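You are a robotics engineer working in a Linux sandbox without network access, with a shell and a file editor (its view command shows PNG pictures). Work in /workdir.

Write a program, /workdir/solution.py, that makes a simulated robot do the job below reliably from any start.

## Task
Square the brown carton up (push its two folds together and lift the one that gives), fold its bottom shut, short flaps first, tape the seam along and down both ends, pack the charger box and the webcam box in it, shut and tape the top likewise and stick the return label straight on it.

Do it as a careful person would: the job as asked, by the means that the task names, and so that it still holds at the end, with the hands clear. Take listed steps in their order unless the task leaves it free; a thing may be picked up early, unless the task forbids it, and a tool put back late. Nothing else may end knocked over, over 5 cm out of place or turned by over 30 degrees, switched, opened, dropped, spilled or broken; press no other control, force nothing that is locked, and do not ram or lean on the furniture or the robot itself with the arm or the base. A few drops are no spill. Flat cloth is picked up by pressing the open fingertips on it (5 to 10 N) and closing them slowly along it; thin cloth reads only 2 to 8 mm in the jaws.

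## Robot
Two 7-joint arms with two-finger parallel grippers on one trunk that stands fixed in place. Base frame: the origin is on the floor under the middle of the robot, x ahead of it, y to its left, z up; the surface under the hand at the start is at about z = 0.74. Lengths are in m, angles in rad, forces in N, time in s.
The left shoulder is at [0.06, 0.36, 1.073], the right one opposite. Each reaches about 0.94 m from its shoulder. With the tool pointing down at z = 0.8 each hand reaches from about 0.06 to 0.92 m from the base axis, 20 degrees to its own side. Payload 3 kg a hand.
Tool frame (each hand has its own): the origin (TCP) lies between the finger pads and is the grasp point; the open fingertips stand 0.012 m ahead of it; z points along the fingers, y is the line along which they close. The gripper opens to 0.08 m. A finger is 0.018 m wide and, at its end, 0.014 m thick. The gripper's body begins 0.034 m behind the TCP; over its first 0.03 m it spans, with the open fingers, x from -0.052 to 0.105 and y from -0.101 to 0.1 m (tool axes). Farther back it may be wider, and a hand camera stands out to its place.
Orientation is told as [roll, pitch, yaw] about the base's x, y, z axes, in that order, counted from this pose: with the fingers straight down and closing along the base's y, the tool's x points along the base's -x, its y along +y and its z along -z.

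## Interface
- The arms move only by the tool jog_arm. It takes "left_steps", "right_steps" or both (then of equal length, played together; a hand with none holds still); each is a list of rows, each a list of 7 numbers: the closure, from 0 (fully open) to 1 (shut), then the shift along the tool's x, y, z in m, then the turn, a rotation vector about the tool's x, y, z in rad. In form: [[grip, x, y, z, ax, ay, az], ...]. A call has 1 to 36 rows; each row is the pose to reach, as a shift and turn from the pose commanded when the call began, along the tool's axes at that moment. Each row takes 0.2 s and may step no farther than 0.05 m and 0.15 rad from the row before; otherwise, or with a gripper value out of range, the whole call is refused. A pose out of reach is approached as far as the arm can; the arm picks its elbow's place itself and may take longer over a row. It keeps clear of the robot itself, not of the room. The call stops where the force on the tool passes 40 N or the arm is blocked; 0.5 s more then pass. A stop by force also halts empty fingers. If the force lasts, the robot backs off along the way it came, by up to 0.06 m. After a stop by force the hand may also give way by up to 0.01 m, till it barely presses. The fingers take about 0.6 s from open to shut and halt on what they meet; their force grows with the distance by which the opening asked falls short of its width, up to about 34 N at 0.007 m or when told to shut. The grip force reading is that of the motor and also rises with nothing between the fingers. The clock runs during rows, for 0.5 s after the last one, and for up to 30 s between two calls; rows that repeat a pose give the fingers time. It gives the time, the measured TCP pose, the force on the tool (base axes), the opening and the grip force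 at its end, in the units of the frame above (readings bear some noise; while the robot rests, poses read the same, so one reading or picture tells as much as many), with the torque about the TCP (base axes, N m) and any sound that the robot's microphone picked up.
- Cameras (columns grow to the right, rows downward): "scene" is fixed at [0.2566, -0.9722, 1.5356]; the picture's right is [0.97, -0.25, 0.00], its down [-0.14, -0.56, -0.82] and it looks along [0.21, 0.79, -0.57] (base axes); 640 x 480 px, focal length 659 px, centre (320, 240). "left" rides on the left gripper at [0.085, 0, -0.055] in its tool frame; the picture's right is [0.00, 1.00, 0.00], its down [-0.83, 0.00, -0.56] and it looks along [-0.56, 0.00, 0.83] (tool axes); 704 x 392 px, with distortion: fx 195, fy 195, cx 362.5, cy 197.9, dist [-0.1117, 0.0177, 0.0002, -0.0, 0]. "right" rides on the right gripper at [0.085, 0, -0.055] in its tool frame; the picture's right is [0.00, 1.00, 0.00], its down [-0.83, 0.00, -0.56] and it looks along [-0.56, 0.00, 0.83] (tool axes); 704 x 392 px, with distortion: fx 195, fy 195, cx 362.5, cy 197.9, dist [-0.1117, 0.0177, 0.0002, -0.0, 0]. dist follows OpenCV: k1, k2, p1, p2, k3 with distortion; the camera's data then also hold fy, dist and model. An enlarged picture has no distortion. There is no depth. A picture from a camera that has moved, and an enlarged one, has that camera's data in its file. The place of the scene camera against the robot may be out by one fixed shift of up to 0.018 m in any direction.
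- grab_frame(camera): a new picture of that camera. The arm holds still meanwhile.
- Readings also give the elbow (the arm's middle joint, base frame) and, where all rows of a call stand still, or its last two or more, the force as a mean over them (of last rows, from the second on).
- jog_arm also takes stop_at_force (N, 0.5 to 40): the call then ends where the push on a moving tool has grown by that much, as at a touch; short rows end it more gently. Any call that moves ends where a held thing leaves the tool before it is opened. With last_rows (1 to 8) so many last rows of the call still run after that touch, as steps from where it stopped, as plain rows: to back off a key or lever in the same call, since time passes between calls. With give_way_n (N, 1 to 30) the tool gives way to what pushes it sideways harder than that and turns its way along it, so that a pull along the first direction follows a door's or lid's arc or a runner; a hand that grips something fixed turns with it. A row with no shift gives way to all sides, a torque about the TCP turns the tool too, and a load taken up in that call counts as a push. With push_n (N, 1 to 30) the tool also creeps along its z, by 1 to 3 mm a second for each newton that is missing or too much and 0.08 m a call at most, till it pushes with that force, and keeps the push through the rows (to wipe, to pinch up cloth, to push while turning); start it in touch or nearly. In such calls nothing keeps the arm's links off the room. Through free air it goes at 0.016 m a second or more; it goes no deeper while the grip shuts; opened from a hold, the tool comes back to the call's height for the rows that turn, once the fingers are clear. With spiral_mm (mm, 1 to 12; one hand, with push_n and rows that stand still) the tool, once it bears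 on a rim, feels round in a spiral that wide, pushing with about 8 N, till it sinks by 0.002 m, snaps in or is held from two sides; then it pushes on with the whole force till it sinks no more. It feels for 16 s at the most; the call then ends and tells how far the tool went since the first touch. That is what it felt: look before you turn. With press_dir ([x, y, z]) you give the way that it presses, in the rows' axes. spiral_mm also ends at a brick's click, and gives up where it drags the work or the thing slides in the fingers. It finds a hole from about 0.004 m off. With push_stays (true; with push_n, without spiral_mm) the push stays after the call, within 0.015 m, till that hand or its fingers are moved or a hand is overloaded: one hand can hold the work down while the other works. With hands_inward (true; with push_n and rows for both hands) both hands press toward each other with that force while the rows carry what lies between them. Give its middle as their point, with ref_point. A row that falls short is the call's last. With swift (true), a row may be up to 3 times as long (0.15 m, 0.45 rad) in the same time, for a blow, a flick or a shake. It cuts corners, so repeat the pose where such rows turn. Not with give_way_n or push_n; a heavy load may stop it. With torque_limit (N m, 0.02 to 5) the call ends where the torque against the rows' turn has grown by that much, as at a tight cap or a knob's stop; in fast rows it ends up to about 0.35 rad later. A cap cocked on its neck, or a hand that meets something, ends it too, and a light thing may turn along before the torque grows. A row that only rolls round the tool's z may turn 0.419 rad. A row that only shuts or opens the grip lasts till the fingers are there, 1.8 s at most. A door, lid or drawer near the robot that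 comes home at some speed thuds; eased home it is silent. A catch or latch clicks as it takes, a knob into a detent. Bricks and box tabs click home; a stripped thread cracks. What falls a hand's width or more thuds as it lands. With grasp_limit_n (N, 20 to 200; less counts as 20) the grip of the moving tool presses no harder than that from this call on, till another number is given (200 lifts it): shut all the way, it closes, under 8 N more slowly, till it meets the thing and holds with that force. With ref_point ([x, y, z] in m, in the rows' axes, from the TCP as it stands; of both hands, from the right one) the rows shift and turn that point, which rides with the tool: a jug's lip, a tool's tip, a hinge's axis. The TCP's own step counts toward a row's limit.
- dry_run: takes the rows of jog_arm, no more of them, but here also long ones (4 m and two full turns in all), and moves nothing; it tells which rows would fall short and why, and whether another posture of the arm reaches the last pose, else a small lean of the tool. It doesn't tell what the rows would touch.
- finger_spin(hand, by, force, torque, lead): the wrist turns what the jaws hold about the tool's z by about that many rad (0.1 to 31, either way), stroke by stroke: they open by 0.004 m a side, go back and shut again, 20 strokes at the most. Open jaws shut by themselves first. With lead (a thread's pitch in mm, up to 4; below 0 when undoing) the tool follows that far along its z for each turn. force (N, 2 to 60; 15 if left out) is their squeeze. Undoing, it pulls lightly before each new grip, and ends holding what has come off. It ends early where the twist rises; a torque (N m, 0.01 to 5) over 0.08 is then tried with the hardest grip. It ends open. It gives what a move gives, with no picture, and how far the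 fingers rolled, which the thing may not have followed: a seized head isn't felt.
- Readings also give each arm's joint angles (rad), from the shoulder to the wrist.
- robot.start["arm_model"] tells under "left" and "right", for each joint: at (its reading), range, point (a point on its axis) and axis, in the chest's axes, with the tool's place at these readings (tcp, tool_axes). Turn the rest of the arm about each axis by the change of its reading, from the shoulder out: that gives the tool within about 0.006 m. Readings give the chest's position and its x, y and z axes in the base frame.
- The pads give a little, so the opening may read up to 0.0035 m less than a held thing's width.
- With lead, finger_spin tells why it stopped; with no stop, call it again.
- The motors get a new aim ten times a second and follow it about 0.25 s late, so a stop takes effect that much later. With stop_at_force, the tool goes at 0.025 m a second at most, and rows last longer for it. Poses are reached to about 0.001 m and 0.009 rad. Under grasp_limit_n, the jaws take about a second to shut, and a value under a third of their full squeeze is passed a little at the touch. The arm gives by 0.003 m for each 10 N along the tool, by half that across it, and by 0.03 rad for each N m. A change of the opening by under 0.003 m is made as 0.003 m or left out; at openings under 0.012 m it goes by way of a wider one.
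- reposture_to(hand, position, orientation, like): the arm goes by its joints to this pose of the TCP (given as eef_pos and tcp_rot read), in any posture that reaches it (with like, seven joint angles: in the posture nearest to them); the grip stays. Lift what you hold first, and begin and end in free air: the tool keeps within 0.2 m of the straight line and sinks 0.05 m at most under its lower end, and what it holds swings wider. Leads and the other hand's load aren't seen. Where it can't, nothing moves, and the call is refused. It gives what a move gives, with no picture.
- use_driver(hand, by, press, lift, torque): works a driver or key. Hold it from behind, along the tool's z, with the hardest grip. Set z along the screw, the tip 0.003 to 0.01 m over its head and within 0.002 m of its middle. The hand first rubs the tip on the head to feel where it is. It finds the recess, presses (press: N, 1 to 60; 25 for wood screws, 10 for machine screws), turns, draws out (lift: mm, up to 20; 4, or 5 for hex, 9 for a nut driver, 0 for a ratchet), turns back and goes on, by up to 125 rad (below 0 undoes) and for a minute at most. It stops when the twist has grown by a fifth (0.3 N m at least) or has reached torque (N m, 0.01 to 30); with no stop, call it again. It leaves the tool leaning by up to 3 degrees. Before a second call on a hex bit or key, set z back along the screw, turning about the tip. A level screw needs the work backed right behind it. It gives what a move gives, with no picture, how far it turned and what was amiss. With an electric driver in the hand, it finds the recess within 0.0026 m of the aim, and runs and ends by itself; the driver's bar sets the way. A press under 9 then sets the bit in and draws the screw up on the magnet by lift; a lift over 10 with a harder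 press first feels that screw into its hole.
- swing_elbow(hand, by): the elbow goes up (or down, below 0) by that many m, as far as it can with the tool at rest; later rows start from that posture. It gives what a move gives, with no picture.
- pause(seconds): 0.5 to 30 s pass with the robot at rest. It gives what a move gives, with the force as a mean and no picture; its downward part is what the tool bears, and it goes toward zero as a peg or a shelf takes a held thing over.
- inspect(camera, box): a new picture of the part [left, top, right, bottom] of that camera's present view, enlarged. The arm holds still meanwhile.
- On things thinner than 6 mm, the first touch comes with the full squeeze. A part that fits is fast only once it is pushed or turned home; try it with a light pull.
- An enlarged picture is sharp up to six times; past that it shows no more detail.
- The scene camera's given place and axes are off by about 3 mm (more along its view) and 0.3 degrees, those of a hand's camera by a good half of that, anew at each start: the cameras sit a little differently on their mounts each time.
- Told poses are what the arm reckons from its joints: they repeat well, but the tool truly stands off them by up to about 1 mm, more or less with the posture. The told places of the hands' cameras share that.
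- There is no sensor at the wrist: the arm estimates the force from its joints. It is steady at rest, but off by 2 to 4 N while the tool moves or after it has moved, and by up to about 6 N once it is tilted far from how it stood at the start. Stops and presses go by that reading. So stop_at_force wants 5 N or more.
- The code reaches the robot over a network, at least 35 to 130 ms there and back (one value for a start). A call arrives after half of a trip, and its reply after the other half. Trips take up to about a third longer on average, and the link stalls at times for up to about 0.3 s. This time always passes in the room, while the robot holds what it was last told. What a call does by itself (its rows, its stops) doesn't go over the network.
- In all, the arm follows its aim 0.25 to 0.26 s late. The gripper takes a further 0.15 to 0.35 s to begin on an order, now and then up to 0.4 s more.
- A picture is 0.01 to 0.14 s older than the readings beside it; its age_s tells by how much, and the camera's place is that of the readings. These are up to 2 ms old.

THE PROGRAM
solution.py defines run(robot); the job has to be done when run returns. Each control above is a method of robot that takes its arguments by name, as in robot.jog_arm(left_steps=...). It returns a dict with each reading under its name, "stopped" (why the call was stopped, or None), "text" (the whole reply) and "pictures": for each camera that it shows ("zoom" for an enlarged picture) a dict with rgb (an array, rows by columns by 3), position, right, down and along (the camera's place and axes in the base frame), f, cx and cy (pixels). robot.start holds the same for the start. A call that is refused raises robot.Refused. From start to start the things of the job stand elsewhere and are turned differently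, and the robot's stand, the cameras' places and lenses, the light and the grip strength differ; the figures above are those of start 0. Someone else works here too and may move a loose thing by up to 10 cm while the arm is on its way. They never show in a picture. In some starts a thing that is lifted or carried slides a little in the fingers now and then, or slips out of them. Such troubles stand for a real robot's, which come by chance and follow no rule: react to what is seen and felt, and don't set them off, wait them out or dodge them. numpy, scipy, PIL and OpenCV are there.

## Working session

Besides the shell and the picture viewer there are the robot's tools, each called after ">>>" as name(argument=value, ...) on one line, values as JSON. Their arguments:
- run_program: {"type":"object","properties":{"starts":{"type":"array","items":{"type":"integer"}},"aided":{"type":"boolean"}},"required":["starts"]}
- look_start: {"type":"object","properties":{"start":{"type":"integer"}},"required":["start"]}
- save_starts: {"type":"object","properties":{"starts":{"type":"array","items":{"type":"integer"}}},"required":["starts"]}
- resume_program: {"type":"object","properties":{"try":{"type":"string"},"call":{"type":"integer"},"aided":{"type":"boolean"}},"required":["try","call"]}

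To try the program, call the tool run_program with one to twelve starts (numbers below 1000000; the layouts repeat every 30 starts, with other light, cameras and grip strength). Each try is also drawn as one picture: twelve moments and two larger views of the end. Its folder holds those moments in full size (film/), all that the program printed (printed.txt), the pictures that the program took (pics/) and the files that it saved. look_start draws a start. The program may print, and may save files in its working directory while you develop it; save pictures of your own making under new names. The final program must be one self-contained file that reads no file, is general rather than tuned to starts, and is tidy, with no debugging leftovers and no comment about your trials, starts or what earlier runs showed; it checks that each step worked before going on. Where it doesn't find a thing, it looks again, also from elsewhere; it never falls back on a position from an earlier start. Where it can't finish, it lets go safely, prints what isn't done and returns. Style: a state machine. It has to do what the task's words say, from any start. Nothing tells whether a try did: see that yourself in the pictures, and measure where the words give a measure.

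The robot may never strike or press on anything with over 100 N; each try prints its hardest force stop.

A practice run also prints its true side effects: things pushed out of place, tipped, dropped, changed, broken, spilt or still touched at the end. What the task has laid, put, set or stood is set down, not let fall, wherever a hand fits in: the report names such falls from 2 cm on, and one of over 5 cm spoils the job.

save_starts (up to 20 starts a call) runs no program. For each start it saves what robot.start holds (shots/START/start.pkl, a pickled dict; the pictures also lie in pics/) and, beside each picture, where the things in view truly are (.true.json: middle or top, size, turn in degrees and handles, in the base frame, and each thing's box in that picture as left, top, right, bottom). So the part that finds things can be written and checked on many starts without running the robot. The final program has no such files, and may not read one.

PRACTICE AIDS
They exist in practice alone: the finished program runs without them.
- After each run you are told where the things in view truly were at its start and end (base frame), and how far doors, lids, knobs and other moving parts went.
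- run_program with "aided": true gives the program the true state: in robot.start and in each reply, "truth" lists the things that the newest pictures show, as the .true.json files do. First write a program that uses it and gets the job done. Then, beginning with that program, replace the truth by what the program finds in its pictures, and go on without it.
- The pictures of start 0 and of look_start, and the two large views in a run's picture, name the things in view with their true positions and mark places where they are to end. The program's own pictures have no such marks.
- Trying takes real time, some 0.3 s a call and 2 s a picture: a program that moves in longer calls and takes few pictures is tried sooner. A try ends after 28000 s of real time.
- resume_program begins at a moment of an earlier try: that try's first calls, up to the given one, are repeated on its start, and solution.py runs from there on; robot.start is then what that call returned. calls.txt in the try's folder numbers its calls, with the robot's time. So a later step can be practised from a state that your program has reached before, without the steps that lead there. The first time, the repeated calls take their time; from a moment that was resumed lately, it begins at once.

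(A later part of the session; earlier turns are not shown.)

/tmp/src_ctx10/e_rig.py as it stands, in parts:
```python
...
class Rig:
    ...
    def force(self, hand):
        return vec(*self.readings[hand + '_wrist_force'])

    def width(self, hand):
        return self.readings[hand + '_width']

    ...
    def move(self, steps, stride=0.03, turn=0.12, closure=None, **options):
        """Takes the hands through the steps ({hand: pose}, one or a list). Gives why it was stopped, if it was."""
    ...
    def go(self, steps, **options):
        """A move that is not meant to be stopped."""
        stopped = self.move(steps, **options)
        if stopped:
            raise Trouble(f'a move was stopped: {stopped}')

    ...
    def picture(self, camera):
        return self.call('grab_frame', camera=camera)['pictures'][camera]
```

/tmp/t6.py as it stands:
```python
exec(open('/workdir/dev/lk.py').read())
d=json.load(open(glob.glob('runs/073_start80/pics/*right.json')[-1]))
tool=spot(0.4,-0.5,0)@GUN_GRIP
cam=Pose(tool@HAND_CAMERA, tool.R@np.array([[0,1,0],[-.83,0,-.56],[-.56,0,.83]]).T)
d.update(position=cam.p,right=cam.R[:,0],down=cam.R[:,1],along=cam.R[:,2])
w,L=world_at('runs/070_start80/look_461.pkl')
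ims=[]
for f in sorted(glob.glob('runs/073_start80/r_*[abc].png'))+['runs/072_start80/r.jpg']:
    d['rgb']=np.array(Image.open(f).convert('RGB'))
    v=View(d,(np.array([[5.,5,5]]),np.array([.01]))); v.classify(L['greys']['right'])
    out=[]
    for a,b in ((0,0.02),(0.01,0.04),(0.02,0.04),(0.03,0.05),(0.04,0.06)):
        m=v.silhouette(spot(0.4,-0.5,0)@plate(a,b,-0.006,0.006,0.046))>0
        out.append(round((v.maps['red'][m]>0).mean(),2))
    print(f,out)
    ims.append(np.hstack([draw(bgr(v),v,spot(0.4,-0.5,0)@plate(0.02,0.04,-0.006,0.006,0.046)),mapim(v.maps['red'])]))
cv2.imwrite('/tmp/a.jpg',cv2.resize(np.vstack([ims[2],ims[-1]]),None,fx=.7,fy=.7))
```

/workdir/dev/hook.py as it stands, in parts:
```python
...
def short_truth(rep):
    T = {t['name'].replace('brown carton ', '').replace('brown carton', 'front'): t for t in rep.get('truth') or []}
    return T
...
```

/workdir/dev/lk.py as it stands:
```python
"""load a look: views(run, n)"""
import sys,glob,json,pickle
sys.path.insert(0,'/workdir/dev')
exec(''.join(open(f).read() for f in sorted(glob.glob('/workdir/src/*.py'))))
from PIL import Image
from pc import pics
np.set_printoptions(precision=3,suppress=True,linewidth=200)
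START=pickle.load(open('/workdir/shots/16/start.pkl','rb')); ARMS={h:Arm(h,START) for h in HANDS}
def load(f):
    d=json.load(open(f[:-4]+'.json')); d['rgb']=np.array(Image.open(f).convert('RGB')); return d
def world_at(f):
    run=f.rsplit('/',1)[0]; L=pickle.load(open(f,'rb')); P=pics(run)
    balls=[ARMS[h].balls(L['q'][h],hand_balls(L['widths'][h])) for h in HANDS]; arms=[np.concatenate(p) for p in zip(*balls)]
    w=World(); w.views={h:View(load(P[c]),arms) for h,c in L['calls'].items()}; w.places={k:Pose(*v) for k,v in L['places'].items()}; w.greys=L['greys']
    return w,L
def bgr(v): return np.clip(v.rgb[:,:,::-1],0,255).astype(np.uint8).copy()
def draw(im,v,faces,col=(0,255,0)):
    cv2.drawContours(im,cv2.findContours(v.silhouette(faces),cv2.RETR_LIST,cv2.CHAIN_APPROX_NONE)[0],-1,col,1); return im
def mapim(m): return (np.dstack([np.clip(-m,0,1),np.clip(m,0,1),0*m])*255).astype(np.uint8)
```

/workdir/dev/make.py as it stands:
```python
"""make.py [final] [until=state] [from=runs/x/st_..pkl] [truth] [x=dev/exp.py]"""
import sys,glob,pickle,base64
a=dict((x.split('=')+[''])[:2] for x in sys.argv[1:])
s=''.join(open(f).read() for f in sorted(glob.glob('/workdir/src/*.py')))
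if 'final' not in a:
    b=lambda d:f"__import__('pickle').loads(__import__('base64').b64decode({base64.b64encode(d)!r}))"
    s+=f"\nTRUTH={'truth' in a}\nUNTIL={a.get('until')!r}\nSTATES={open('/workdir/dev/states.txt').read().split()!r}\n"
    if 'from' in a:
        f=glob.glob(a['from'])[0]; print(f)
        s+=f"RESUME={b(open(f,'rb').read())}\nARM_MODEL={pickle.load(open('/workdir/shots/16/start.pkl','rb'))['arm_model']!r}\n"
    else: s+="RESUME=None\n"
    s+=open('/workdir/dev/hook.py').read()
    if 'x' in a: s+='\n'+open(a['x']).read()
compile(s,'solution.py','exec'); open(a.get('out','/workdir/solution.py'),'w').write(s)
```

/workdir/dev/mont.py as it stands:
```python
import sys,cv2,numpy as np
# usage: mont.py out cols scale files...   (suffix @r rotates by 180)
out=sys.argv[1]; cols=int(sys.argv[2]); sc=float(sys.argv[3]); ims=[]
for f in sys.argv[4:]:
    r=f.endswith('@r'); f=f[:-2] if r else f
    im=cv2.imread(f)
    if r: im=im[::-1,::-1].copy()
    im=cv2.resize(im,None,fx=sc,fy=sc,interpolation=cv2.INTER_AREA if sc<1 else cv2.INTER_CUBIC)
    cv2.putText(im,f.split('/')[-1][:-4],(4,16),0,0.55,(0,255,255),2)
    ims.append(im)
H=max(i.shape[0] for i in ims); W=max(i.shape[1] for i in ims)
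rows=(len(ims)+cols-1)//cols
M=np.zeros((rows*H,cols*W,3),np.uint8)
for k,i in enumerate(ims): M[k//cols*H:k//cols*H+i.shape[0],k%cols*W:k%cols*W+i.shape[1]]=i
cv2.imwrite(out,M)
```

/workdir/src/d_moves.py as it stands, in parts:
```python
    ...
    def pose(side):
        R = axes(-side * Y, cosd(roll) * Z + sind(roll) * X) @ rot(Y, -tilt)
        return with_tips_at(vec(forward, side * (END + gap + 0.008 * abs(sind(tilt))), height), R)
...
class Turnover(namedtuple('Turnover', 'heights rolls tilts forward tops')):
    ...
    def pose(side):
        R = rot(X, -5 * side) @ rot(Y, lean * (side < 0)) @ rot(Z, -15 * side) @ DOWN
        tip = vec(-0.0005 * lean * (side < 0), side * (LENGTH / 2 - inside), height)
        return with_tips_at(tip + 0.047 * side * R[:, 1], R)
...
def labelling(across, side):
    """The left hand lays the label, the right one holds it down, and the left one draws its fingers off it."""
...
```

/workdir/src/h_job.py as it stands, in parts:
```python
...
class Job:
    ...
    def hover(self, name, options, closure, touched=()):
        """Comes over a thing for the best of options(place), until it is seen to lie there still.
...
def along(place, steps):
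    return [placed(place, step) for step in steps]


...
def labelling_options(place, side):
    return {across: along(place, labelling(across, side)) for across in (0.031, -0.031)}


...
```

View /tmp/a.jpg

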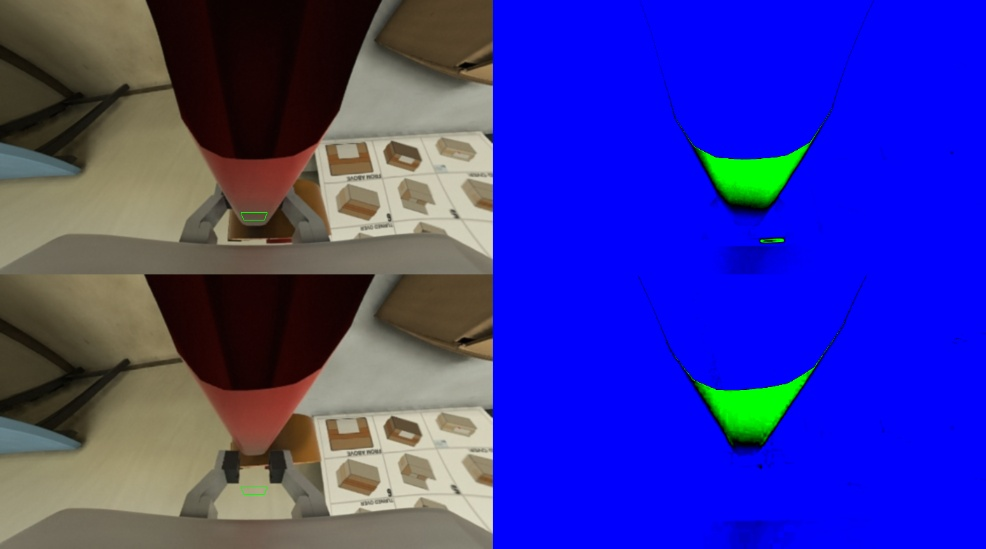

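```bash
cd /workdir; sed -i 's/for a,b in ((0,0.02),.*/for a,b in ((-0.045,-0.03),(-0.035,-0.015),(-0.03,0),(-0.02,0),(-0.01,0.01)):/; s/round((v.maps\[.red.\]\[m\]>0).mean(),2)/round(float((v.maps["red"][m]>0).mean()),2)/' /tmp/t6.py; python /tmp/t6.py; grep -n "" runs/070_start78/log.txt | sed -n '/== free_box/,/== stow_box/p' | head -42 | cut -c1-200;  grep -n "" runs/070_start84/log.txt | sed -n '/== free_box/,/TROUBLE/p' | head -32 | cut -c1-250; sed -n '/^class Parcel/,/^PARCELS/p' src/d_moves.py; grep -A3 "^PARCELS" src/d_moves.py
```

```text
runs/073_start80/r_0a.png [0.03, 0.64, 1.0, 1.0, 0.8]
runs/073_start80/r_0b.png [0.0, 0.37, 0.75, 1.0, 0.88]
runs/073_start80/r_0c.png [0.0, 0.31, 0.66, 1.0, 0.97]
runs/073_start80/r_1a.png [0.04, 0.65, 1.0, 0.99, 0.79]
runs/073_start80/r_1b.png [0.01, 0.58, 1.0, 1.0, 0.82]
runs/073_start80/r_1c.png [0.0, 0.49, 0.9, 1.0, 0.97]
runs/072_start80/r.jpg [0.21, 0.75, 0.43, 0.0, 0.0]
473:[350] == free_box t=662.6
474:  place[taking_place] 0.38 (array([0.329, 0.201]), 84) 0.1s
475:[350] == take_box t=662.6
476:  plan (0, -1) 0.64 left ('carton', 0)
477:  route 1.00 ['left', 'right']
478:  [351] rep left FL[-0.2, -0.9, 0.5] FR[0.7, 0.0, -0.7] w 0.0 0.0  
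479:  [352] rep left FL[-0.4, -1.0, 1.3] FR[0.2, -0.2, -0.6] w 0.0 0.0  
480:  [353] rep left FL[0.7, -1.0, 0.7] FR[0.7, -0.4, 0.2] w 0.0 0.0  
481:  [354] rep left FL[0.2, -0.9, 1.4] FR[0.4, -0.5, 0.4] w 0.0 0.0  
482:  [355] rep right FL[0.1, -1.5, 0.6] FR[1.4, -0.6, -0.1] w 0.0 0.0  
483:  [356] rep right FL[-0.4, -1.0, -0.2] FR[1.5, -1.3, -0.4] w 0.0 0.0  
484:  [357] rep right FL[-0.2, -1.3, 0.3] FR[2.8, -2.0, 0.5] w 0.0 0.0  
485:  [358] rep right FL[-0.3, -1.3, 0.8] FR[1.6, -0.4, 0.5] w 0.0 0.0  
486:  [359] rep right FL[0.3, -2.2, 0.6] FR[1.3, -0.3, 0.0] w 0.0 0.0  
487:  [360] jog L FL[0.2, -2.2, 0.5] FR[1.6, -0.3, 0.1] w 0.0 0.0  
488:  [361] jog L FL[0.3, -2.2, 0.5] FR[1.5, -0.3, 0.1] w 0.0732 0.0  
489:  [362] spy charger box m=1.03 [0.327 0.206] 84.0 ex=[] moved [4. 2.] 0.0
490:  [363] jog L FL[-0.1, -0.7, 2.0] FR[1.9, -0.6, -0.1] w 0.0732 0.0  
491:  [364] jog L FL[1.8, -0.1, 0.7] FR[0.7, -1.2, 0.2] w 0.0732 0.0  stopped in row 5 (left hand): the force on the tool changed by as much as was asked; the commanded pose now lies on the row's line
492:[364] TROUBLE <run_path>.Trouble: a move was stopped: stopped in row 5 (left hand): the force on the tool changed by as much as was asked; the commanded pose now lies on the row's line, as far alo
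493:  [365] jog R FL[1.7, -0.2, 0.1] FR[0.8, -1.4, 0.1] w 0.0732 0.056  
494:  [366] jog LR FL[0.7, -1.5, 0.0] FR[0.0, -0.8, -1.1] w 0.0732 0.056  
495:[366] == check_box t=690.5
496:  plan 0 0.98 right joint limit
497:  route 1.00 ['left', 'right']
498:  [367] rep left FL[0.8, -0.7, -0.4] FR[0.5, -1.2, -1.0] w 0.0732 0.056  
499:  [368] rep left FL[-0.2, -0.5, 0.5] FR[0.8, -1.0, -1.1] w 0.0732 0.056  
500:  [369] rep right FL[0.1, -0.2, -0.2] FR[0.7, -1.7, -0.4] w 0.0732 0.056  
501:  [370] rep right FL[0.2, -0.8, 0.1] FR[1.0, -1.2, 0.3] w 0.0732 0.056  
502:  [371] jog LR FL[0.3, -0.9, 0.0] FR[1.0, -1.1, 0.2] w 0.0732 0.056  
503:  [373] spy carton m=1.10 [ 0.375 -0.071] -9.7 ex=[-51. -43.   4.   6.] moved [-0. -3.] 0.7
504:  [373] spy tape gun m=0.94 [ 0.362 -0.48 ] 3.2 ex=[] moved [ 1. -0.] -0.2
505:  [373] spy label m=1.03 [0.598 0.183] 1.1 ex=[] moved [0. 1.] 0.9
506:  [373] spy charger box m=0.72 [0.292 0.155] 85.5 ex=[] moved [-54.  30.] 1.5
507:  [373] spy webcam box m=0.77 [0.438 0.235] -172.3 ex=[] moved [-0.  1.] -179.8
508:  [373] CHECK share grey 0.0
509:[373] TROUBLE <run_path>.Trouble: the charger box is not in the carton
510:  [374] jog LR FL[-0.1, 0.5, -0.4] FR[0.7, -0.1, 0.2] w 0.0732 0.056  
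511:[374] == free_box t=700.2
512:  place[taking_place] 0.50 (array([0.292, 0.155]), 86) 0.1s
513:[374] == take_box t=700.2
514:  plan (0, -1) 0.64 left ('carton', 0)
491:[365] == free_box t=659.4
492:  place[taking_place] 0.59 (array([0.32 , 0.163]), 94) 0.2s
493:[365] == take_box t=659.4
494:  plan (0, -1) 0.59 left ('carton', 0)
495:  route 1.00 ['left', 'right']
496:  [366] rep left FL[1.2, -0.8, -1.6] FR[-0.3, 0.5, 0.4] w 0.0 0.0  
497:  [367] rep left FL[2.1, -1.1, -0.7] FR[0.2, -0.3, 1.5] w 0.0 0.0  
498:  [368] rep right FL[1.8, -0.1, -0.9] FR[-1.1, 0.2, 2.1] w 0.0 0.0  
499:  [369] rep right FL[1.5, -0.2, -1.1] FR[0.3, -0.2, 1.7] w 0.0 0.0  
500:  [370] rep right FL[0.0, -0.6, -1.1] FR[0.1, -1.2, 1.7] w 0.0 0.0  
501:  [371] rep right FL[1.7, 0.2, -2.1] FR[1.9, 0.8, 3.4] w 0.0 0.0  
502:  [372] jog L FL[1.6, 0.3, -2.0] FR[2.3, 0.7, 3.9] w 0.0 0.0  
503:  [373] jog L FL[1.8, 0.2, -2.1] FR[2.3, 0.7, 3.8] w 0.074 0.0  
504:  [374] spy charger box m=1.04 [0.323 0.164] 93.3 ex=[] moved [ 1. -4.] -0.7
505:  [375] jog L FL[0.8, -0.4, 0.0] FR[1.9, -1.8, 3.1] w 0.074 0.0  
506:  [376] jog L FL[0.4, 0.9, -1.0] FR[0.9, -1.0, 3.0] w 0.074 0.0  stopped in row 5 (left hand): the arm was blocked (hand on something outside); the commanded pose is now the measured one the left wrist leant on something, up to 43 N
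507:[376] TROUBLE <run_path>.Trouble: a move was stopped: stopped in row 5 (left hand): the arm was blocked (hand on something outside); the commanded pose is now the measured one
526:[386] == free_box t=691.0
527:  place[taking_place] 0.60 (array([0.319, 0.162]), 94) 0.2s
528:[386] == take_box t=691.0
529:  plan (0, -1) 0.60 left ('carton', 0)
530:  route 1.00 ['left', 'right']
531:  [387] rep left FL[3.9, -0.8, -0.6] FR[0.8, -1.8, 1.4] w 0.074 0.0556  
532:  [388] rep left FL[2.5, 0.7, -0.5] FR[-0.1, -1.3, -0.5] w 0.074 0.0556  
533:  [389] rep right FL[0.4, 0.3, -1.1] FR[-0.8, 0.0, 1.2] w 0.074 0.0556  
534:  [390] rep right FL[1.1, 1.2, -2.2] FR[-1.0, 0.0, 3.1] w 0.074 0.0556  
535:  [391] jog L FL[1.0, 1.2, -2.4] FR[-0.8, 0.1, 3.2] w 0.074 0.0556  
536:  [392] jog L FL[0.9, 1.2, -2.3] FR[-0.7, 0.2, 3.3] w 0.074 0.0556  
537:  [393] spy charger box m=1.04 [0.323 0.164] 93.9 ex=[] moved [ 1. -4.] 0.2
538:  [394] jog L FL[0.6, 0.6, -1.3] FR[0.5, -0.6, 1.8] w 0.074 0.0556  
539:  [395] jog L FL[1.3, 0.8, -0.5] FR[0.4, -0.5, 2.0] w 0.074 0.0556  
540:  [396] jog L FL[1.0, 0.8, -0.4] FR[0.5, -0.6, 2.0] w 0.0539 0.0556  
class Parcel(namedtuple('Parcel', 'kind shaded size leans offset rest')):
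    """A box to pack: its colour on the table and in the carton's shade, its size, how the hand leans as it takes and
    leaves it, how far off its middle it is taken, and how high the TCP is once the box rests in the carton."""

    def packing(self, place, turn, carton, facing):
        """From over the box to its place in the carton, in the base frame."""
        toward = rot(Z, turn) @ X
        take = place @ Pose(-self.offset * toward + (self.size[2] - 0.001) * Z, leaning(toward, self.leans[0]))
        leave = carton @ Pose(vec(-0.011 * facing, 0, self.rest), leaning(facing * X, self.leans[1]))
        over = [Pose(vec(*pose.p[:2], TABLE_Z + 0.26), pose.R) for pose in (take, leave)]
        return [{'left': pose} for pose in (take.shifted(0.17 * Z), take, *over, leave)]

    def drawing(self, start, end, turn):
        """Fingertips on top of the box draw it over the table, in the base frame."""
        way = (start, 0.16), (start, 0.015), (start, -0.002), (end, -0.002), (end, 0.1)
        return [{'left': place @ with_tips_at((self.size[2] + up) * Z, leaning(rot(Z, turn) @ X, 0))}
                for place, up in way]


PARCELS = {'charger box': Parcel('white', 'grey', (0.125, 0.054, 0.036), (25.5, 10), 0.018, 0.0585),
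PARCELS = {'charger box': Parcel('white', 'grey', (0.125, 0.054, 0.036), (25.5, 10), 0.018, 0.0585),
           'webcam box': Parcel('teal', 'teal', (0.095, 0.05, 0.04), (10, 10), 0.011, 0.08)}
```

```bash
cd /workdir; sed -n 507,526p runs/070_start84/log.txt | cut -c1-170; echo; grep -n "" runs/070_start81/log.txt | sed -n '/== take_label/,/== stick/p' | grep -v "rep \|route" | cut -c1-230; echo;  grep -n "" runs/070_start82/log.txt | sed -n '/== stick_label/,$p' | grep -v "rep \|route" | cut -c1-230
```

```text
[376] TROUBLE <run_path>.Trouble: a move was stopped: stopped in row 5 (left hand): the arm was blocked (hand on something outside); the commanded pose is now the measure
  [377] jog R FL[4.1, 4.0, -0.7] FR[0.9, -0.9, 3.0] w 0.074 0.0556   the left wrist leant on something, up to 14 N
  [378] jog LR FL[2.0, -0.2, -1.2] FR[0.0, -0.4, 1.3] w 0.074 0.0556   the left wrist leant on something, up to 11 N
[378] == check_box t=682.1
  plan 0 0.98 right joint limit
  route 1.00 ['left', 'right']
  [379] rep left FL[1.0, 0.6, -2.0] FR[-1.0, -0.2, 1.3] w 0.074 0.0556  
  [380] rep left FL[1.9, 0.0, -1.4] FR[0.0, 0.4, 3.7] w 0.074 0.0556  
  [381] rep right FL[1.2, 0.3, -1.9] FR[1.1, -0.9, 0.9] w 0.074 0.0556  
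  [382] rep right FL[1.8, -1.4, -1.8] FR[0.6, -0.2, 1.9] w 0.074 0.0556  
  [383] jog LR FL[1.8, -1.3, -1.7] FR[-0.2, -0.1, 2.4] w 0.074 0.0556  
  [385] spy carton m=1.11 [ 0.368 -0.077] -7.8 ex=[-51. -42.  13.   4.] moved [-0. -7.] 1.7
  [385] spy tape gun m=0.94 [ 0.355 -0.447] -6.7 ex=[] moved [ 0. -0.] 0.0
  [385] spy label m=1.02 [0.642 0.183] 2.5 ex=[] moved [ 0. -1.] -2.4
  [385] spy charger box m=0.86 [0.319 0.162] 93.7 ex=[] moved [-1.  4.] 0.3
  [385] spy webcam box m=0.80 [0.539 0.145] 146.1 ex=[] moved [ 0. -1.] 3.3
  [385] CHECK share grey 0.0
[385] TROUBLE <run_path>.Trouble: the charger box is not in the carton
  [386] jog LR FL[1.5, 0.3, -2.0] FR[0.4, -1.9, 0.4] w 0.074 0.0556  
[386] == free_box t=691.0

792:[565] == take_label t=998.1
793:  plan 1 0.93 left singularity
801:  [572] jog L FL[-2.7, -0.4, -0.3] FR[1.7, -1.1, -1.0] w 0.0796 0.08  
802:  [573] jog L FL[-2.6, -0.5, -0.4] FR[1.7, -1.2, -1.1] w 0.0304 0.08  
803:  [574] spy label m=0.97 [0.746 0.122] 7.8 ex=[] moved [1. 4.] -1.2
804:  [575] jog L FL[-3.4, 0.9, -0.9] FR[0.8, 0.2, -1.9] w 0.0304 0.08  
805:  [576] jog L FL[-3.4, 1.8, -0.8] FR[1.1, -1.2, -2.5] w 0.0304 0.08  
806:  [577] jog L FL[-3.0, 0.8, -0.8] FR[1.1, -1.9, -2.0] w 0.0004 0.08  stopped in row 2 (left hand): the force on the tool passed its limit at 40 N (the readings are from after the stop); the commanded pose is now the measured o
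807:[577] TROUBLE <run_path>.Trouble: a move was stopped: stopped in row 2 (left hand): the force on the tool passed its limit at 40 N (the readings are from after the stop); the commanded pose is now the measured one
808:  [578] jog L FL[-3.0, 1.4, -0.6] FR[1.1, -2.0, -1.9] w 0.0562 0.08  
809:  [579] jog LR FL[-2.1, -0.1, -2.1] FR[1.9, 1.1, -0.3] w 0.0562 0.08  
810:[579] == take_label t=1020.4
811:  plan 1 0.92 left singularity
817:  [584] jog L FL[-2.0, 0.8, -1.6] FR[0.0, -0.2, -0.8] w 0.0562 0.08  
818:  [585] jog L FL[-1.8, 0.8, -1.8] FR[0.0, -0.2, -0.8] w 0.03 0.08  
819:  [586] spy label m=0.98 [0.746 0.122] 7.6 ex=[] moved [-0.  0.] -0.2
820:  [587] jog L FL[-1.5, 1.0, 0.4] FR[0.8, -2.2, -0.5] w 0.03 0.08  
821:  [588] jog L FL[-3.2, 2.1, -0.5] FR[0.7, -2.0, -1.7] w 0.03 0.08  
822:  [589] jog L FL[-11.2, 3.3, 12.8] FR[2.2, -2.2, 0.1] w 0.0004 0.08  
823:  [590] jog L FL[-2.1, 1.4, -3.2] FR[1.9, -0.4, 0.4] w 0.0004 0.08  
824:  [591] CHECK share white 0.005050505050505051
825:[591] == stick_label t=1039.3

815:[583] == stick_label t=1005.9
816:  plan 0.031 0.45 other arm
828:  [594] jog LR FL[1.1, 2.2, -1.0] FR[-0.4, 0.7, -0.5] w 0.0003 0.0801  
829:  [595] jog LR FL[0.9, 2.1, -1.0] FR[-0.4, 0.8, -0.4] w 0.0003 0.0  
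830:  [597] spy carton m=1.03 [ 0.418 -0.253] -18.3 ex=[90. 90. 90. 90.] moved [1. 6.] -0.3
831:  [598] jog LR FL[1.5, 1.3, 0.5] FR[-0.2, -1.9, 0.5] w 0.0003 0.0  
832:  [599] jog LR FL[0.5, 1.7, 4.3] FR[-1.7, -0.8, -0.2] w 0.0003 0.0  
833:  [600] jog LR FL[1.0, 0.3, 0.4] FR[-0.2, -0.8, -1.1] w 0.0003 0.0027  stopped in row 12 (right hand): the force on the tool passed its limit at 40 N (the readings are from after the stop); the commanded pose is now the measur
834:[600] TROUBLE <run_path>.Trouble: a move was stopped: stopped in row 12 (right hand): the force on the tool passed its limit at 40 N (the readings are from after the stop); the commanded pose is now the measured one
835:  [601] jog R FL[0.9, 1.3, 0.2] FR[0.0, -2.1, 0.3] w 0.0003 0.0558  
836:  [602] jog LR FL[1.6, 2.1, -1.5] FR[-0.4, -0.3, -0.8] w 0.0003 0.0558  
837:[602] == stick_label t=1042.5
838:  plan 0.031 0.45 other arm
844:  [607] jog LR FL[2.4, 2.2, -1.0] FR[-0.6, -1.5, -2.3] w 0.0003 0.0558  
845:  [608] jog LR FL[2.4, 2.1, -1.2] FR[-0.7, -1.5, -2.3] w 0.0003 0.0  
846:  [610] spy carton m=0.88 [ 0.434 -0.201] -18.1 ex=[90. 90. 90. 90.] moved [-1. 55.] 0.3
847:  plan 0.031 0.44 other arm
853:  [615] jog LR FL[1.2, 2.0, -1.0] FR[-0.2, -1.4, -1.5] w 0.0003 0.0  
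854:  [616] jog LR FL[1.2, 2.0, -1.2] FR[-0.2, -1.4, -1.5] w 0.0003 0.0  
855:  [618] spy carton m=1.04 [ 0.434 -0.201] -18.1 ex=[90. 90. 90. 90.] moved [-0. -0.] -0.1
856:  [619] jog LR FL[1.3, 2.2, -0.7] FR[0.0, -1.2, -1.6] w 0.0003 0.0  
857:  [620] jog LR FL[-0.6, 1.8, 6.7] FR[-0.7, -2.2, -1.9] w 0.0003 0.0  
858:  [621] jog LR FL[0.2, 1.1, 5.6] FR[-1.0, -2.5, 5.8] w 0.0003 0.0  
859:  [622] jog L FL[1.6, 1.6, -0.5] FR[-1.7, -3.0, 6.1] w 0.0123 0.0  
860:  [623] jog LR FL[0.9, 1.3, -0.6] FR[-1.1, -1.9, 6.3] w 0.0123 0.0  
861:  [624] jog LR FL[1.2, 0.7, -1.2] FR[-0.9, 0.0, 5.8] w 0.0123 0.0  
862:  [625] jog R FL[1.1, 0.9, -1.4] FR[-0.7, -0.9, 0.8] w 0.0123 0.0  
863:  [626] jog R FL[1.1, 1.1, -1.4] FR[-1.0, -1.6, -0.6] w 0.0123 0.0  
864:  [627] jog R FL[1.0, 1.3, -1.5] FR[-1.3, -1.2, -1.9] w 0.0123 0.0  
865:  [628] jog R FL[1.4, 1.2, -1.8] FR[-0.6, -2.5, 0.7] w 0.0123 0.0  
866:  [629] jog R FL[1.7, 1.3, -1.5] FR[-0.7, -1.6, -3.0] w 0.0123 0.0  
867:  [630] jog R FL[2.0, 1.8, -1.2] FR[0.0, -1.6, -1.9] w 0.0123 0.0  
868:  [631] jog R FL[1.9, 1.7, -1.2] FR[-1.9, -3.5, -0.1] w 0.0123 0.0  
869:  [632] jog R FL[1.4, 2.1, -0.9] FR[-0.7, -1.0, 0.1] w 0.0123 0.0399  
870:  [633] jog R FL[1.6, 2.1, -0.8] FR[-0.6, -2.9, 0.3] w 0.0123 0.0399  
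871:  [634] jog R FL[1.8, 1.5, -0.8] FR[-0.2, -0.8, -1.3] w 0.0123 0.0399  
872:  [635] jog R FL[1.9, 1.6, -1.0] FR[-0.6, -1.7, -0.7] w 0.0123 0.0399  
873:  [636] jog R FL[1.8, 1.8, -0.9] FR[-1.1, -0.6, -1.5] w 0.0123 0.0399  
874:  [637] jog R FL[1.8, 1.7, -0.9] FR[-2.2, -1.1, -0.9] w 0.0123 0.0399  
875:  [638] jog R FL[1.6, 2.2, -1.0] FR[0.2, -2.7, -2.3] w 0.0123 0.0399  
876:  [639] jog R FL[1.6, 2.2, -0.7] FR[0.5, 0.1, -0.4] w 0.0123 0.0399  
877:[639] == check_label t=1123.3
878:  plan 0 0.98 right joint limit
888:  [648] jog LR FL[1.4, -0.4, 0.2] FR[-0.9, -0.8, -0.9] w 0.0123 0.0399  
889:  [650] spy carton m=0.87 [ 0.434 -0.208] -17.2 ex=[90. 90. 90. 90.] moved [ 1. -7.] 0.9
890:  [650] CHECK label_on_lid  -0.4298590302876164
```

```bash
cd /workdir; sed -n '/^def peeling/,/^class Parcel/p' src/d_moves.py; sed -n 1,26p src/b_arm.py; sed -n '/def postures/,$p' src/b_arm.py; grep -h -A4 "spy label" runs/067*/log.txt runs/070*/log.txt | grep "w 0.000[0-9]" | grep "jog L " | cut -c1-60
```

```text
def peeling(side):
    """Pinches the end of the label that sticks out of the feeder, and peels the label off."""
    pinch = with_tips_at(vec(LABEL_PINCH - LABEL_HALF[0], 0, LABEL_HEIGHT + 0.007), pitched(X, 32, side))
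    way = ((-0.07, 0.08), (-0.04, 0), (0, 0), (-0.005, 0.01), (-0.02, 0.03), (-0.06, 0.08), (-0.09, 0.16))
    return [{'left': pinch.shifted(vec(x, 0, z))} for x, z in way]


def laying(across, side):
    """Lets the label's far end down on the lid, and from there the rest of it."""
    way = ((0, 0.145, 45), (0, 0.09, 45), (0.01, 0.075, 45), (0.021, 0.062, 46), (0.03, 0.046, 48), (0.035, 0.03, 50),
           (0.036, 0.021, 52))
    return [with_tips_at(vec(across, along, LID + up), pitched(-Y, pitch, side)) for along, up, pitch in way]


def dabbing(across, along, up, lean):
    """Shut fingertips on the lid."""
    R = leaning(-Y, -lean)
    return with_tips_at(vec(across, along, LID + up + 0.008 * sind(abs(lean))), R)


def labelling(across, side):
    """The left hand lays the label, the right one holds it down, and the left one draws its fingers off it."""
    lay = laying(across, side)
    waiting, holding_down = dabbing(across, -0.11, 0.12, 28), dabbing(across, -0.035, -0.002, 28)
    return ([{'left': pose, 'right': waiting} for pose in lay]
            + [{'left': lay[-1], 'right': holding_down.shifted(up * Z)} for up in (0.03, 0)]
            + [{'left': lay[-1].shifted(vec(0, y, z)), 'right': holding_down} for y, z in ((0.03, 0.012), (0.13, 0.1))])


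def smoothing(across, along):
    """One dab on the label."""
    return [{'right': dabbing(across, along, up, 5)} for up in (0.009, 0.009, 0.009, -0.0015, -0.0015, 0.009, 0.009)]


class Parcel(namedtuple('Parcel', 'kind shaded size leans offset rest')):

# ---------------------------------------------------------------- arms

# Balls (x, y, z, radius) that cover the hand and the last links, in the tool frame
HAND_BALLS = np.array(
    [(0, y, z, 0.03) for y in (-0.075, -0.038, 0, 0.038, 0.075) for z in (-0.064, -0.082)]
    + [(-0.036, 0, -0.07, 0.02), (-0.055, 0, -0.125, 0.028), (*HAND_CAMERA, 0.022), (0.05, 0, -0.085, 0.014),
       (0, -0.075, -0.128, 0.03)]
    + [(0, 0, z, 0.05) for z in (-0.13, -0.17, -0.21)] + [(0, 0, -0.26, 0.058)])
UPPER_ARM, LINKS, WRIST_ON, HAND = slice(0, 6), slice(7, 16), slice(13, None), slice(16, None)


def hand_balls(width):
    fingers = [(0, side * (width / 2 + out), z, radius) for side in (-1, 1)
               for out, z, radius in ((0.006, 0.002, 0.0105), (0.012, -0.013, 0.012), (0.02, -0.028, 0.014))]
    return np.vstack([HAND_BALLS, fingers])


def twists(tool, points, directions):
    """How each joint moves and turns the tool; a turn counts as the way that it makes at 0.3 m."""
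    return np.concatenate([np.cross(directions, tool[..., None, :] - points), 0.3 * directions], -1)


class Arm:
    """Kinematics of one arm. Joint angles come in arrays of any number of postures."""

    def postures(self, pose, count=80):
        """A spread of postures that reach a pose, the elbow above the table and on the arm's own side."""
        seeds = np.random.default_rng(0).uniform([-1.5, -1, -1.3, 1, -2, 0.3, self.low[6]],
                                                 [1.5, 1, 1.3, 2.7, 2, 2.5, self.high[6]], (count, 7))
        q, miss = self.solve(seeds, pose, 25)
        elbow = self.forward(q)[2][:, 3]
        q = q[(miss < 1e-3) & (self.slack(q) > 0.03) & (elbow[:, 2] > 0.95) & (elbow[:, 1] * HANDS[self.hand] > 0)]
        distinct = []
        for posture in q:
            if all(np.abs(posture - other).max() > 0.15 for other in distinct):
                distinct.append(posture)
        return np.array(distinct).reshape(-1, 7)

    def follow(self, q, poses):
        """Joint paths (posture, pose, joint) through the poses, for those of the postures that get through."""
        paths = q[:, None][:, :0]
        for pose in poses:
            if len(q):
                new, miss = self.solve(q, pose, 3)
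                through = (miss < 2e-3) & (np.abs(new - q).max(1) < 0.6)
                q = new[through]
                paths = np.concatenate([paths[through], q[:, None]], 1)
        return paths

    def slack(self, q):
        """Distance (rad) from the nearest joint limit."""
        return np.minimum(q - self.low, self.high - q).min(-1)

    def agility(self, q):
        """How far a radian of joint motion takes the tool in the direction that is hardest for the arm."""
        p, _, points, directions = self.forward(q)
        jacobian = twists(p, points, directions)
        return np.sqrt(np.abs(np.linalg.eigvalsh(jacobian.swapaxes(-1, -2) @ jacobian)[..., 0]))

    def balls(self, q, tool_balls):
        """Centres and radii of balls that cover the arm; those of the hand come last."""
        p, R, points, directions = self.forward(q)
        shoulder, elbow, wrist = (points[..., i, :] for i in (0, 3, 4))
        upper, hinge, fore, plate = (directions[..., i, :] for i in (2, 3, 4, 5))
        upper = upper * np.sign((upper * (elbow - shoulder)).sum(-1, keepdims=True))
        fore = fore * np.sign((fore * (wrist - elbow)).sum(-1, keepdims=True))
        plate = plate * self.plate_side
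        links = ([(shoulder - d * Z, 0.075) for d in (0.1, 0.2)]
                 + [(shoulder + d * directions[..., 1, :], 0.068) for d in (-0.06, 0.06)]
                 + [(shoulder + d * upper, 0.063) for d in (0.1, 0.17, 0.25)]
                 + [(elbow + d * hinge, 0.064) for d in (-0.055, 0.055)]
                 + [(wrist - d * fore, 0.06) for d in (0.36, 0.29, 0.22)]
                 + [(wrist - 0.15 * fore + 0.04 * plate, 0.05), (wrist - 0.08 * fore + 0.075 * plate, 0.045),
                    (wrist + 0.075 * plate, 0.058), (wrist - 0.005 * plate, 0.06)])
        hand = p[..., None, :] + tool_balls[:, :3] @ R.swapaxes(-1, -2)
        centres = np.concatenate([np.stack([centre for centre, _ in links], -2), hand], -2)
        return centres, np.concatenate([[radius for _, radius in links], tool_balls[:, 3]])


def ball_gap(one, other):
    """Least distance between two sets of balls, for each moment."""
    (a, radii_a), (b, radii_b) = one, other
    squares = (a * a).sum(-1)[..., :, None] + (b * b).sum(-1)[..., None, :] - 2 * a @ b.swapaxes(-1, -2)
    return (np.sqrt(np.maximum(squares, 0)) - radii_a[:, None] - radii_b).min((-1, -2))

  [592] jog L FL[-8.2, 1.4, 10.4] FR[-0.2, 1.9, 0.2] w 0.000
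  [593] jog L FL[-3.5, -0.3, -1.2] FR[0.5, 1.3, 0.0] w 0.000
  [616] jog L FL[-0.6, 1.5, -3.8] FR[-0.8, -1.1, -0.8] w 0.0
  [607] jog L FL[1.5, -0.7, 10.7] FR[-0.6, 0.8, -1.5] w 0.00
  [608] jog L FL[-0.6, -0.3, -0.5] FR[0.3, 0.4, -1.2] w 0.00
  [588] jog L FL[1.1, -2.7, 6.3] FR[1.9, 2.0, 3.0] w 0.0008 
  [589] jog L FL[-0.9, -3.4, -1.3] FR[1.0, 0.9, 2.0] w 0.000
  [603] jog L FL[-1.1, 2.3, -2.2] FR[0.7, -0.6, -1.1] w 0.00
  [583] jog L FL[-1.3, 2.9, 10.3] FR[0.8, -0.3, 0.7] w 0.000
  [584] jog L FL[-1.0, -1.7, 0.1] FR[2.0, 0.8, 0.5] w 0.0003
  [607] jog L FL[2.0, -1.3, -2.1] FR[-0.6, -0.5, 0.3] w 0.00
  [646] jog L FL[3.3, -3.5, 11.6] FR[0.2, -0.3, 1.7] w 0.000
  [647] jog L FL[1.1, -2.1, 1.2] FR[0.0, -0.5, 1.3] w 0.0003
  [587] jog L FL[-1.5, 1.8, 8.4] FR[-0.1, 0.8, -1.9] w 0.000
  [588] jog L FL[-1.6, 3.0, 0.4] FR[-0.2, 1.3, -2.4] w 0.000
  [578] jog L FL[4.4, 2.8, 13.3] FR[-0.4, -0.9, -1.0] w 0.00
  [579] jog L FL[3.4, 1.2, 2.5] FR[0.3, -0.5, -1.5] w 0.0002
  [597] jog L FL[1.7, -0.9, 8.9] FR[-0.5, 0.1, -1.2] w 0.000
  [598] jog L FL[-1.5, 0.1, -2.1] FR[-0.4, -0.9, -0.2] w 0.0
  [592] jog L FL[-2.0, -1.9, -1.8] FR[0.3, 1.3, 0.2] w 0.000
  [577] jog L FL[-3.0, 0.8, -0.8] FR[1.1, -1.9, -2.0] w 0.00
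  [589] jog L FL[-11.2, 3.3, 12.8] FR[2.2, -2.2, 0.1] w 0.00
  [590] jog L FL[-2.1, 1.4, -3.2] FR[1.9, -0.4, 0.4] w 0.000
  [582] jog L FL[2.5, -0.7, -2.1] FR[0.4, 0.0, -1.5] w 0.000
  [606] jog L FL[0.1, 1.9, 6.8] FR[-2.3, -0.1, 1.9] w 0.0009
  [607] jog L FL[0.7, 0.1, -1.5] FR[-0.1, 0.1, 0.8] w 0.0003
```

```bash
cd /workdir; cat > dev/exp.py <<'E'
def experiment(job):
    rig = job.rig
    def tell(tag):
        p=rig.picture('scene'); T=short_truth(rig.readings)
        g=[t for t in rig.readings.get('truth') or [] if 'return label' in t['name']]
        f=T.get('front') or {}
        print(tag, f.get('centre'), g and (g[0]['centre'], g[0].get('tilt')), rig.pose('right').p, rig.force('left'), rig.force('right'), rig.width('right'))
        cv2.imwrite(f's_{tag}.jpg', rig.picture('right')['rgb'][:,:,::-1])
    side=job.label_side
    place, across = job.hover('carton', lambda at: labelling_options(at, side), 1)
    *lay, press, slide_off, away = along(place, labelling(across, side))
    rig.go(lay[1], stride=0.015); tell('a')
    rig.go(lay[2:-1], stride=0.005); tell('b')
    rig.go(lay[-1], stride=0.005); tell('c')
    print(rig.move(press, stride=0.005)); tell('d')
E
python dev/make.py truth from=runs/070_start82/st_583_stick_label.pkl x=dev/exp.py; python dev/mont.py /tmp/a.jpg 1 0.9 runs/070_start82/spy_597_car.jpg runs/070_start82/spy_610_car.jpg runs/070_start82/spy_650_car.jpg
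```

```text
runs/070_start82/st_583_stick_label.pkl
```

View /tmp/a.jpg

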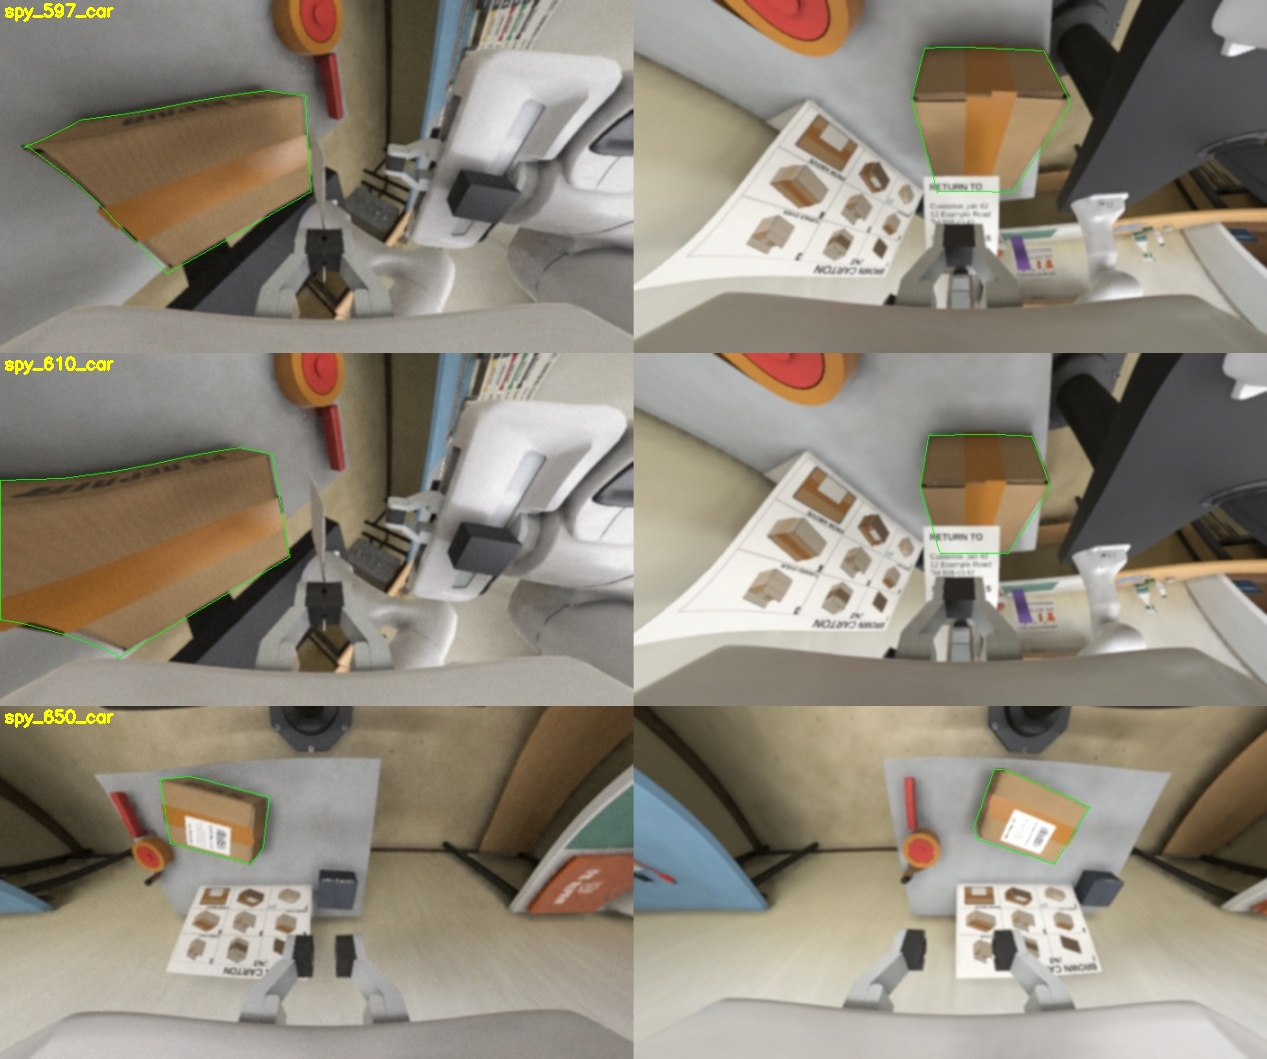

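>>> resume_program(try="runs/070_start82", call=583, aided=true)

```text
start 82: the program ran to its end; ended at 1040 s after 36 calls; force stops 0; side effects: return label is still touched; return carton back top is still touched; picture: runs/074_start82/film.png
truly, at the start (base frame, m): brown carton middle [0.457, -0.124, 0.742], turned -84.0 degrees; charger box middle [0.402, 0.109, 0.758], turned 91.0 degrees; brown carton inside top [0.413, -0.128, 0.818], turned -84.0 degrees; webcam box middle [0.529, 0.135, 0.76], turned 156.0 degrees; return label middle [0.646, 0.116, 0.815], turned -94.0 degrees; brown carton back wall middle [0.472, -0.273, 0.751], turned to 178.0 degrees (shut 90.0, open 0.0); brown carton right wall middle [0.476, -0.308, 0.744], turned to 2.0 degrees (shut 90.0, open 0.0); label feeder middle [0.672, 0.114, 0.777], turned -94.0 degrees; brown carton back bottom flap middle [0.384, -0.282, 0.751], turned to 0.0 degrees (shut 90.0, open 0.0); brown carton back top flap middle [0.56, -0.264, 0.751], turned to 0.0 degrees (shut 90.0, open 0.0); brown carton right bottom flap middle [0.391, -0.316, 0.744], turned to -0.0 degrees (shut 90.0, open 0.0); brown carton right top flap middle [0.56, -0.299, 0.744], turned to -0.0 degrees (shut 90.0, open 0.0); red tape gun middle [0.498, -0.465, 0.769], turned -6.0 degrees; brown carton front bottom flap middle [0.369, -0.132, 0.742], turned to 0.0 degrees (shut 90.0, open 0.0); brown carton front top flap middle [0.545, -0.115, 0.742], turned to 0.0 degrees (shut 90.0, open 0.0); brown carton left wall middle [0.454, -0.089, 0.748], turned to 2.0 degrees (shut 90.0, open 0.0)
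truly, at the end (base frame, m): brown carton middle [0.468, -0.354, 0.792], turned -107.0 degrees; webcam box middle [0.393, -0.337, 0.799], turned 164.0 degrees; return label middle [0.418, -0.347, 0.859], turned 162.0 degrees; brown carton front top flap middle [0.431, -0.342, 0.843], turned to 90.3 degrees (shut 90.0, open 0.0); brown carton right top flap middle [0.37, -0.404, 0.837], turned to 92.7 degrees (shut 90.0, open 0.0); brown carton left top flap middle [0.417, -0.264, 0.839], turned to 90.0 degrees (shut 90.0, open 0.0); brown carton back top flap middle [0.35, -0.324, 0.863], turned to 58.9 degrees (shut 90.0, open 0.0); brown carton right wall middle [0.36, -0.441, 0.792], turned to 87.5 degrees (shut 90.0, open 0.0); brown carton left wall middle [0.427, -0.227, 0.792], turned to 87.5 degrees (shut 90.0, open 0.0); brown carton back wall middle [0.319, -0.314, 0.792], turned to 92.5 degrees (shut 90.0, open 0.0); red tape gun middle [0.522, -0.522, 0.769], turned 1.0 degrees; carton leaflet middle [0.759, -0.18, 0.882], turned -90.0 degrees
truly, parts that move: brown carton back wall turns from 90 (shut) to 0 (open) degrees: 178 at the start, 45.9 to 178 on the way, 92.5 at the end; brown carton right wall turns from 90 (shut) to 0 (open) degrees: 2 at the start, 2 to 134.1 on the way, 87.5 at the end; brown carton back bottom flap turns from 90 (shut) to 0 (open) degrees: 0 at the start, -1.9 to 90.4 on the way, 90 at the end; brown carton back top flap turns from 90 (shut) to 0 (open) degrees: 0 at the start, -87.3 to 89.7 on the way, 58.9 at the end; brown carton right bottom flap turns from 90 (shut) to 0 (open) degrees: -0 at the start, -0.2 to 156.6 on the way, 91.7 at the end; brown carton right top flap turns from 90 (shut) to 0 (open) degrees: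 -0 at the start, -0.4 to 152.6 on the way, 92.7 at the end; brown carton front bottom flap turns from 90 (shut) to 0 (open) degrees: 0 at the start, -1.5 to 90.3 on the way, 90 at the end; brown carton front top flap turns from 90 (shut) to 0 (open) degrees: 0 at the start, -87.8 to 90.3 on the way, 90.3 at the end
598 None carton moved [ -1. -77.] 0.84
a [0.466, -0.355, 0.792] ([0.407, -0.38, 0.917], 24) [ 0.386 -0.449  0.98 ] [ 1.2  1.7 -0.3] [-1.9 -1.  -1. ] 0.0
b [0.468, -0.354, 0.792] ([0.418, -0.347, 0.86], 0) [ 0.386 -0.45   0.98 ] [-0.8  1.3  2.7] [-1.4 -1.2 -1.4] 0.0
c [0.468, -0.354, 0.792] ([0.418, -0.347, 0.86], 0) [ 0.408 -0.378  0.887] [-0.4  0.8  2.1] [-1.2 -1.  -0.9] 0.0
None
d [0.468, -0.354, 0.792] ([0.418, -0.347, 0.86], 0) [ 0.409 -0.378  0.86 ] [0.1 1.1 1.2] [-1.5 -0.6  6.1] 0.0
end 619 None 38s
```

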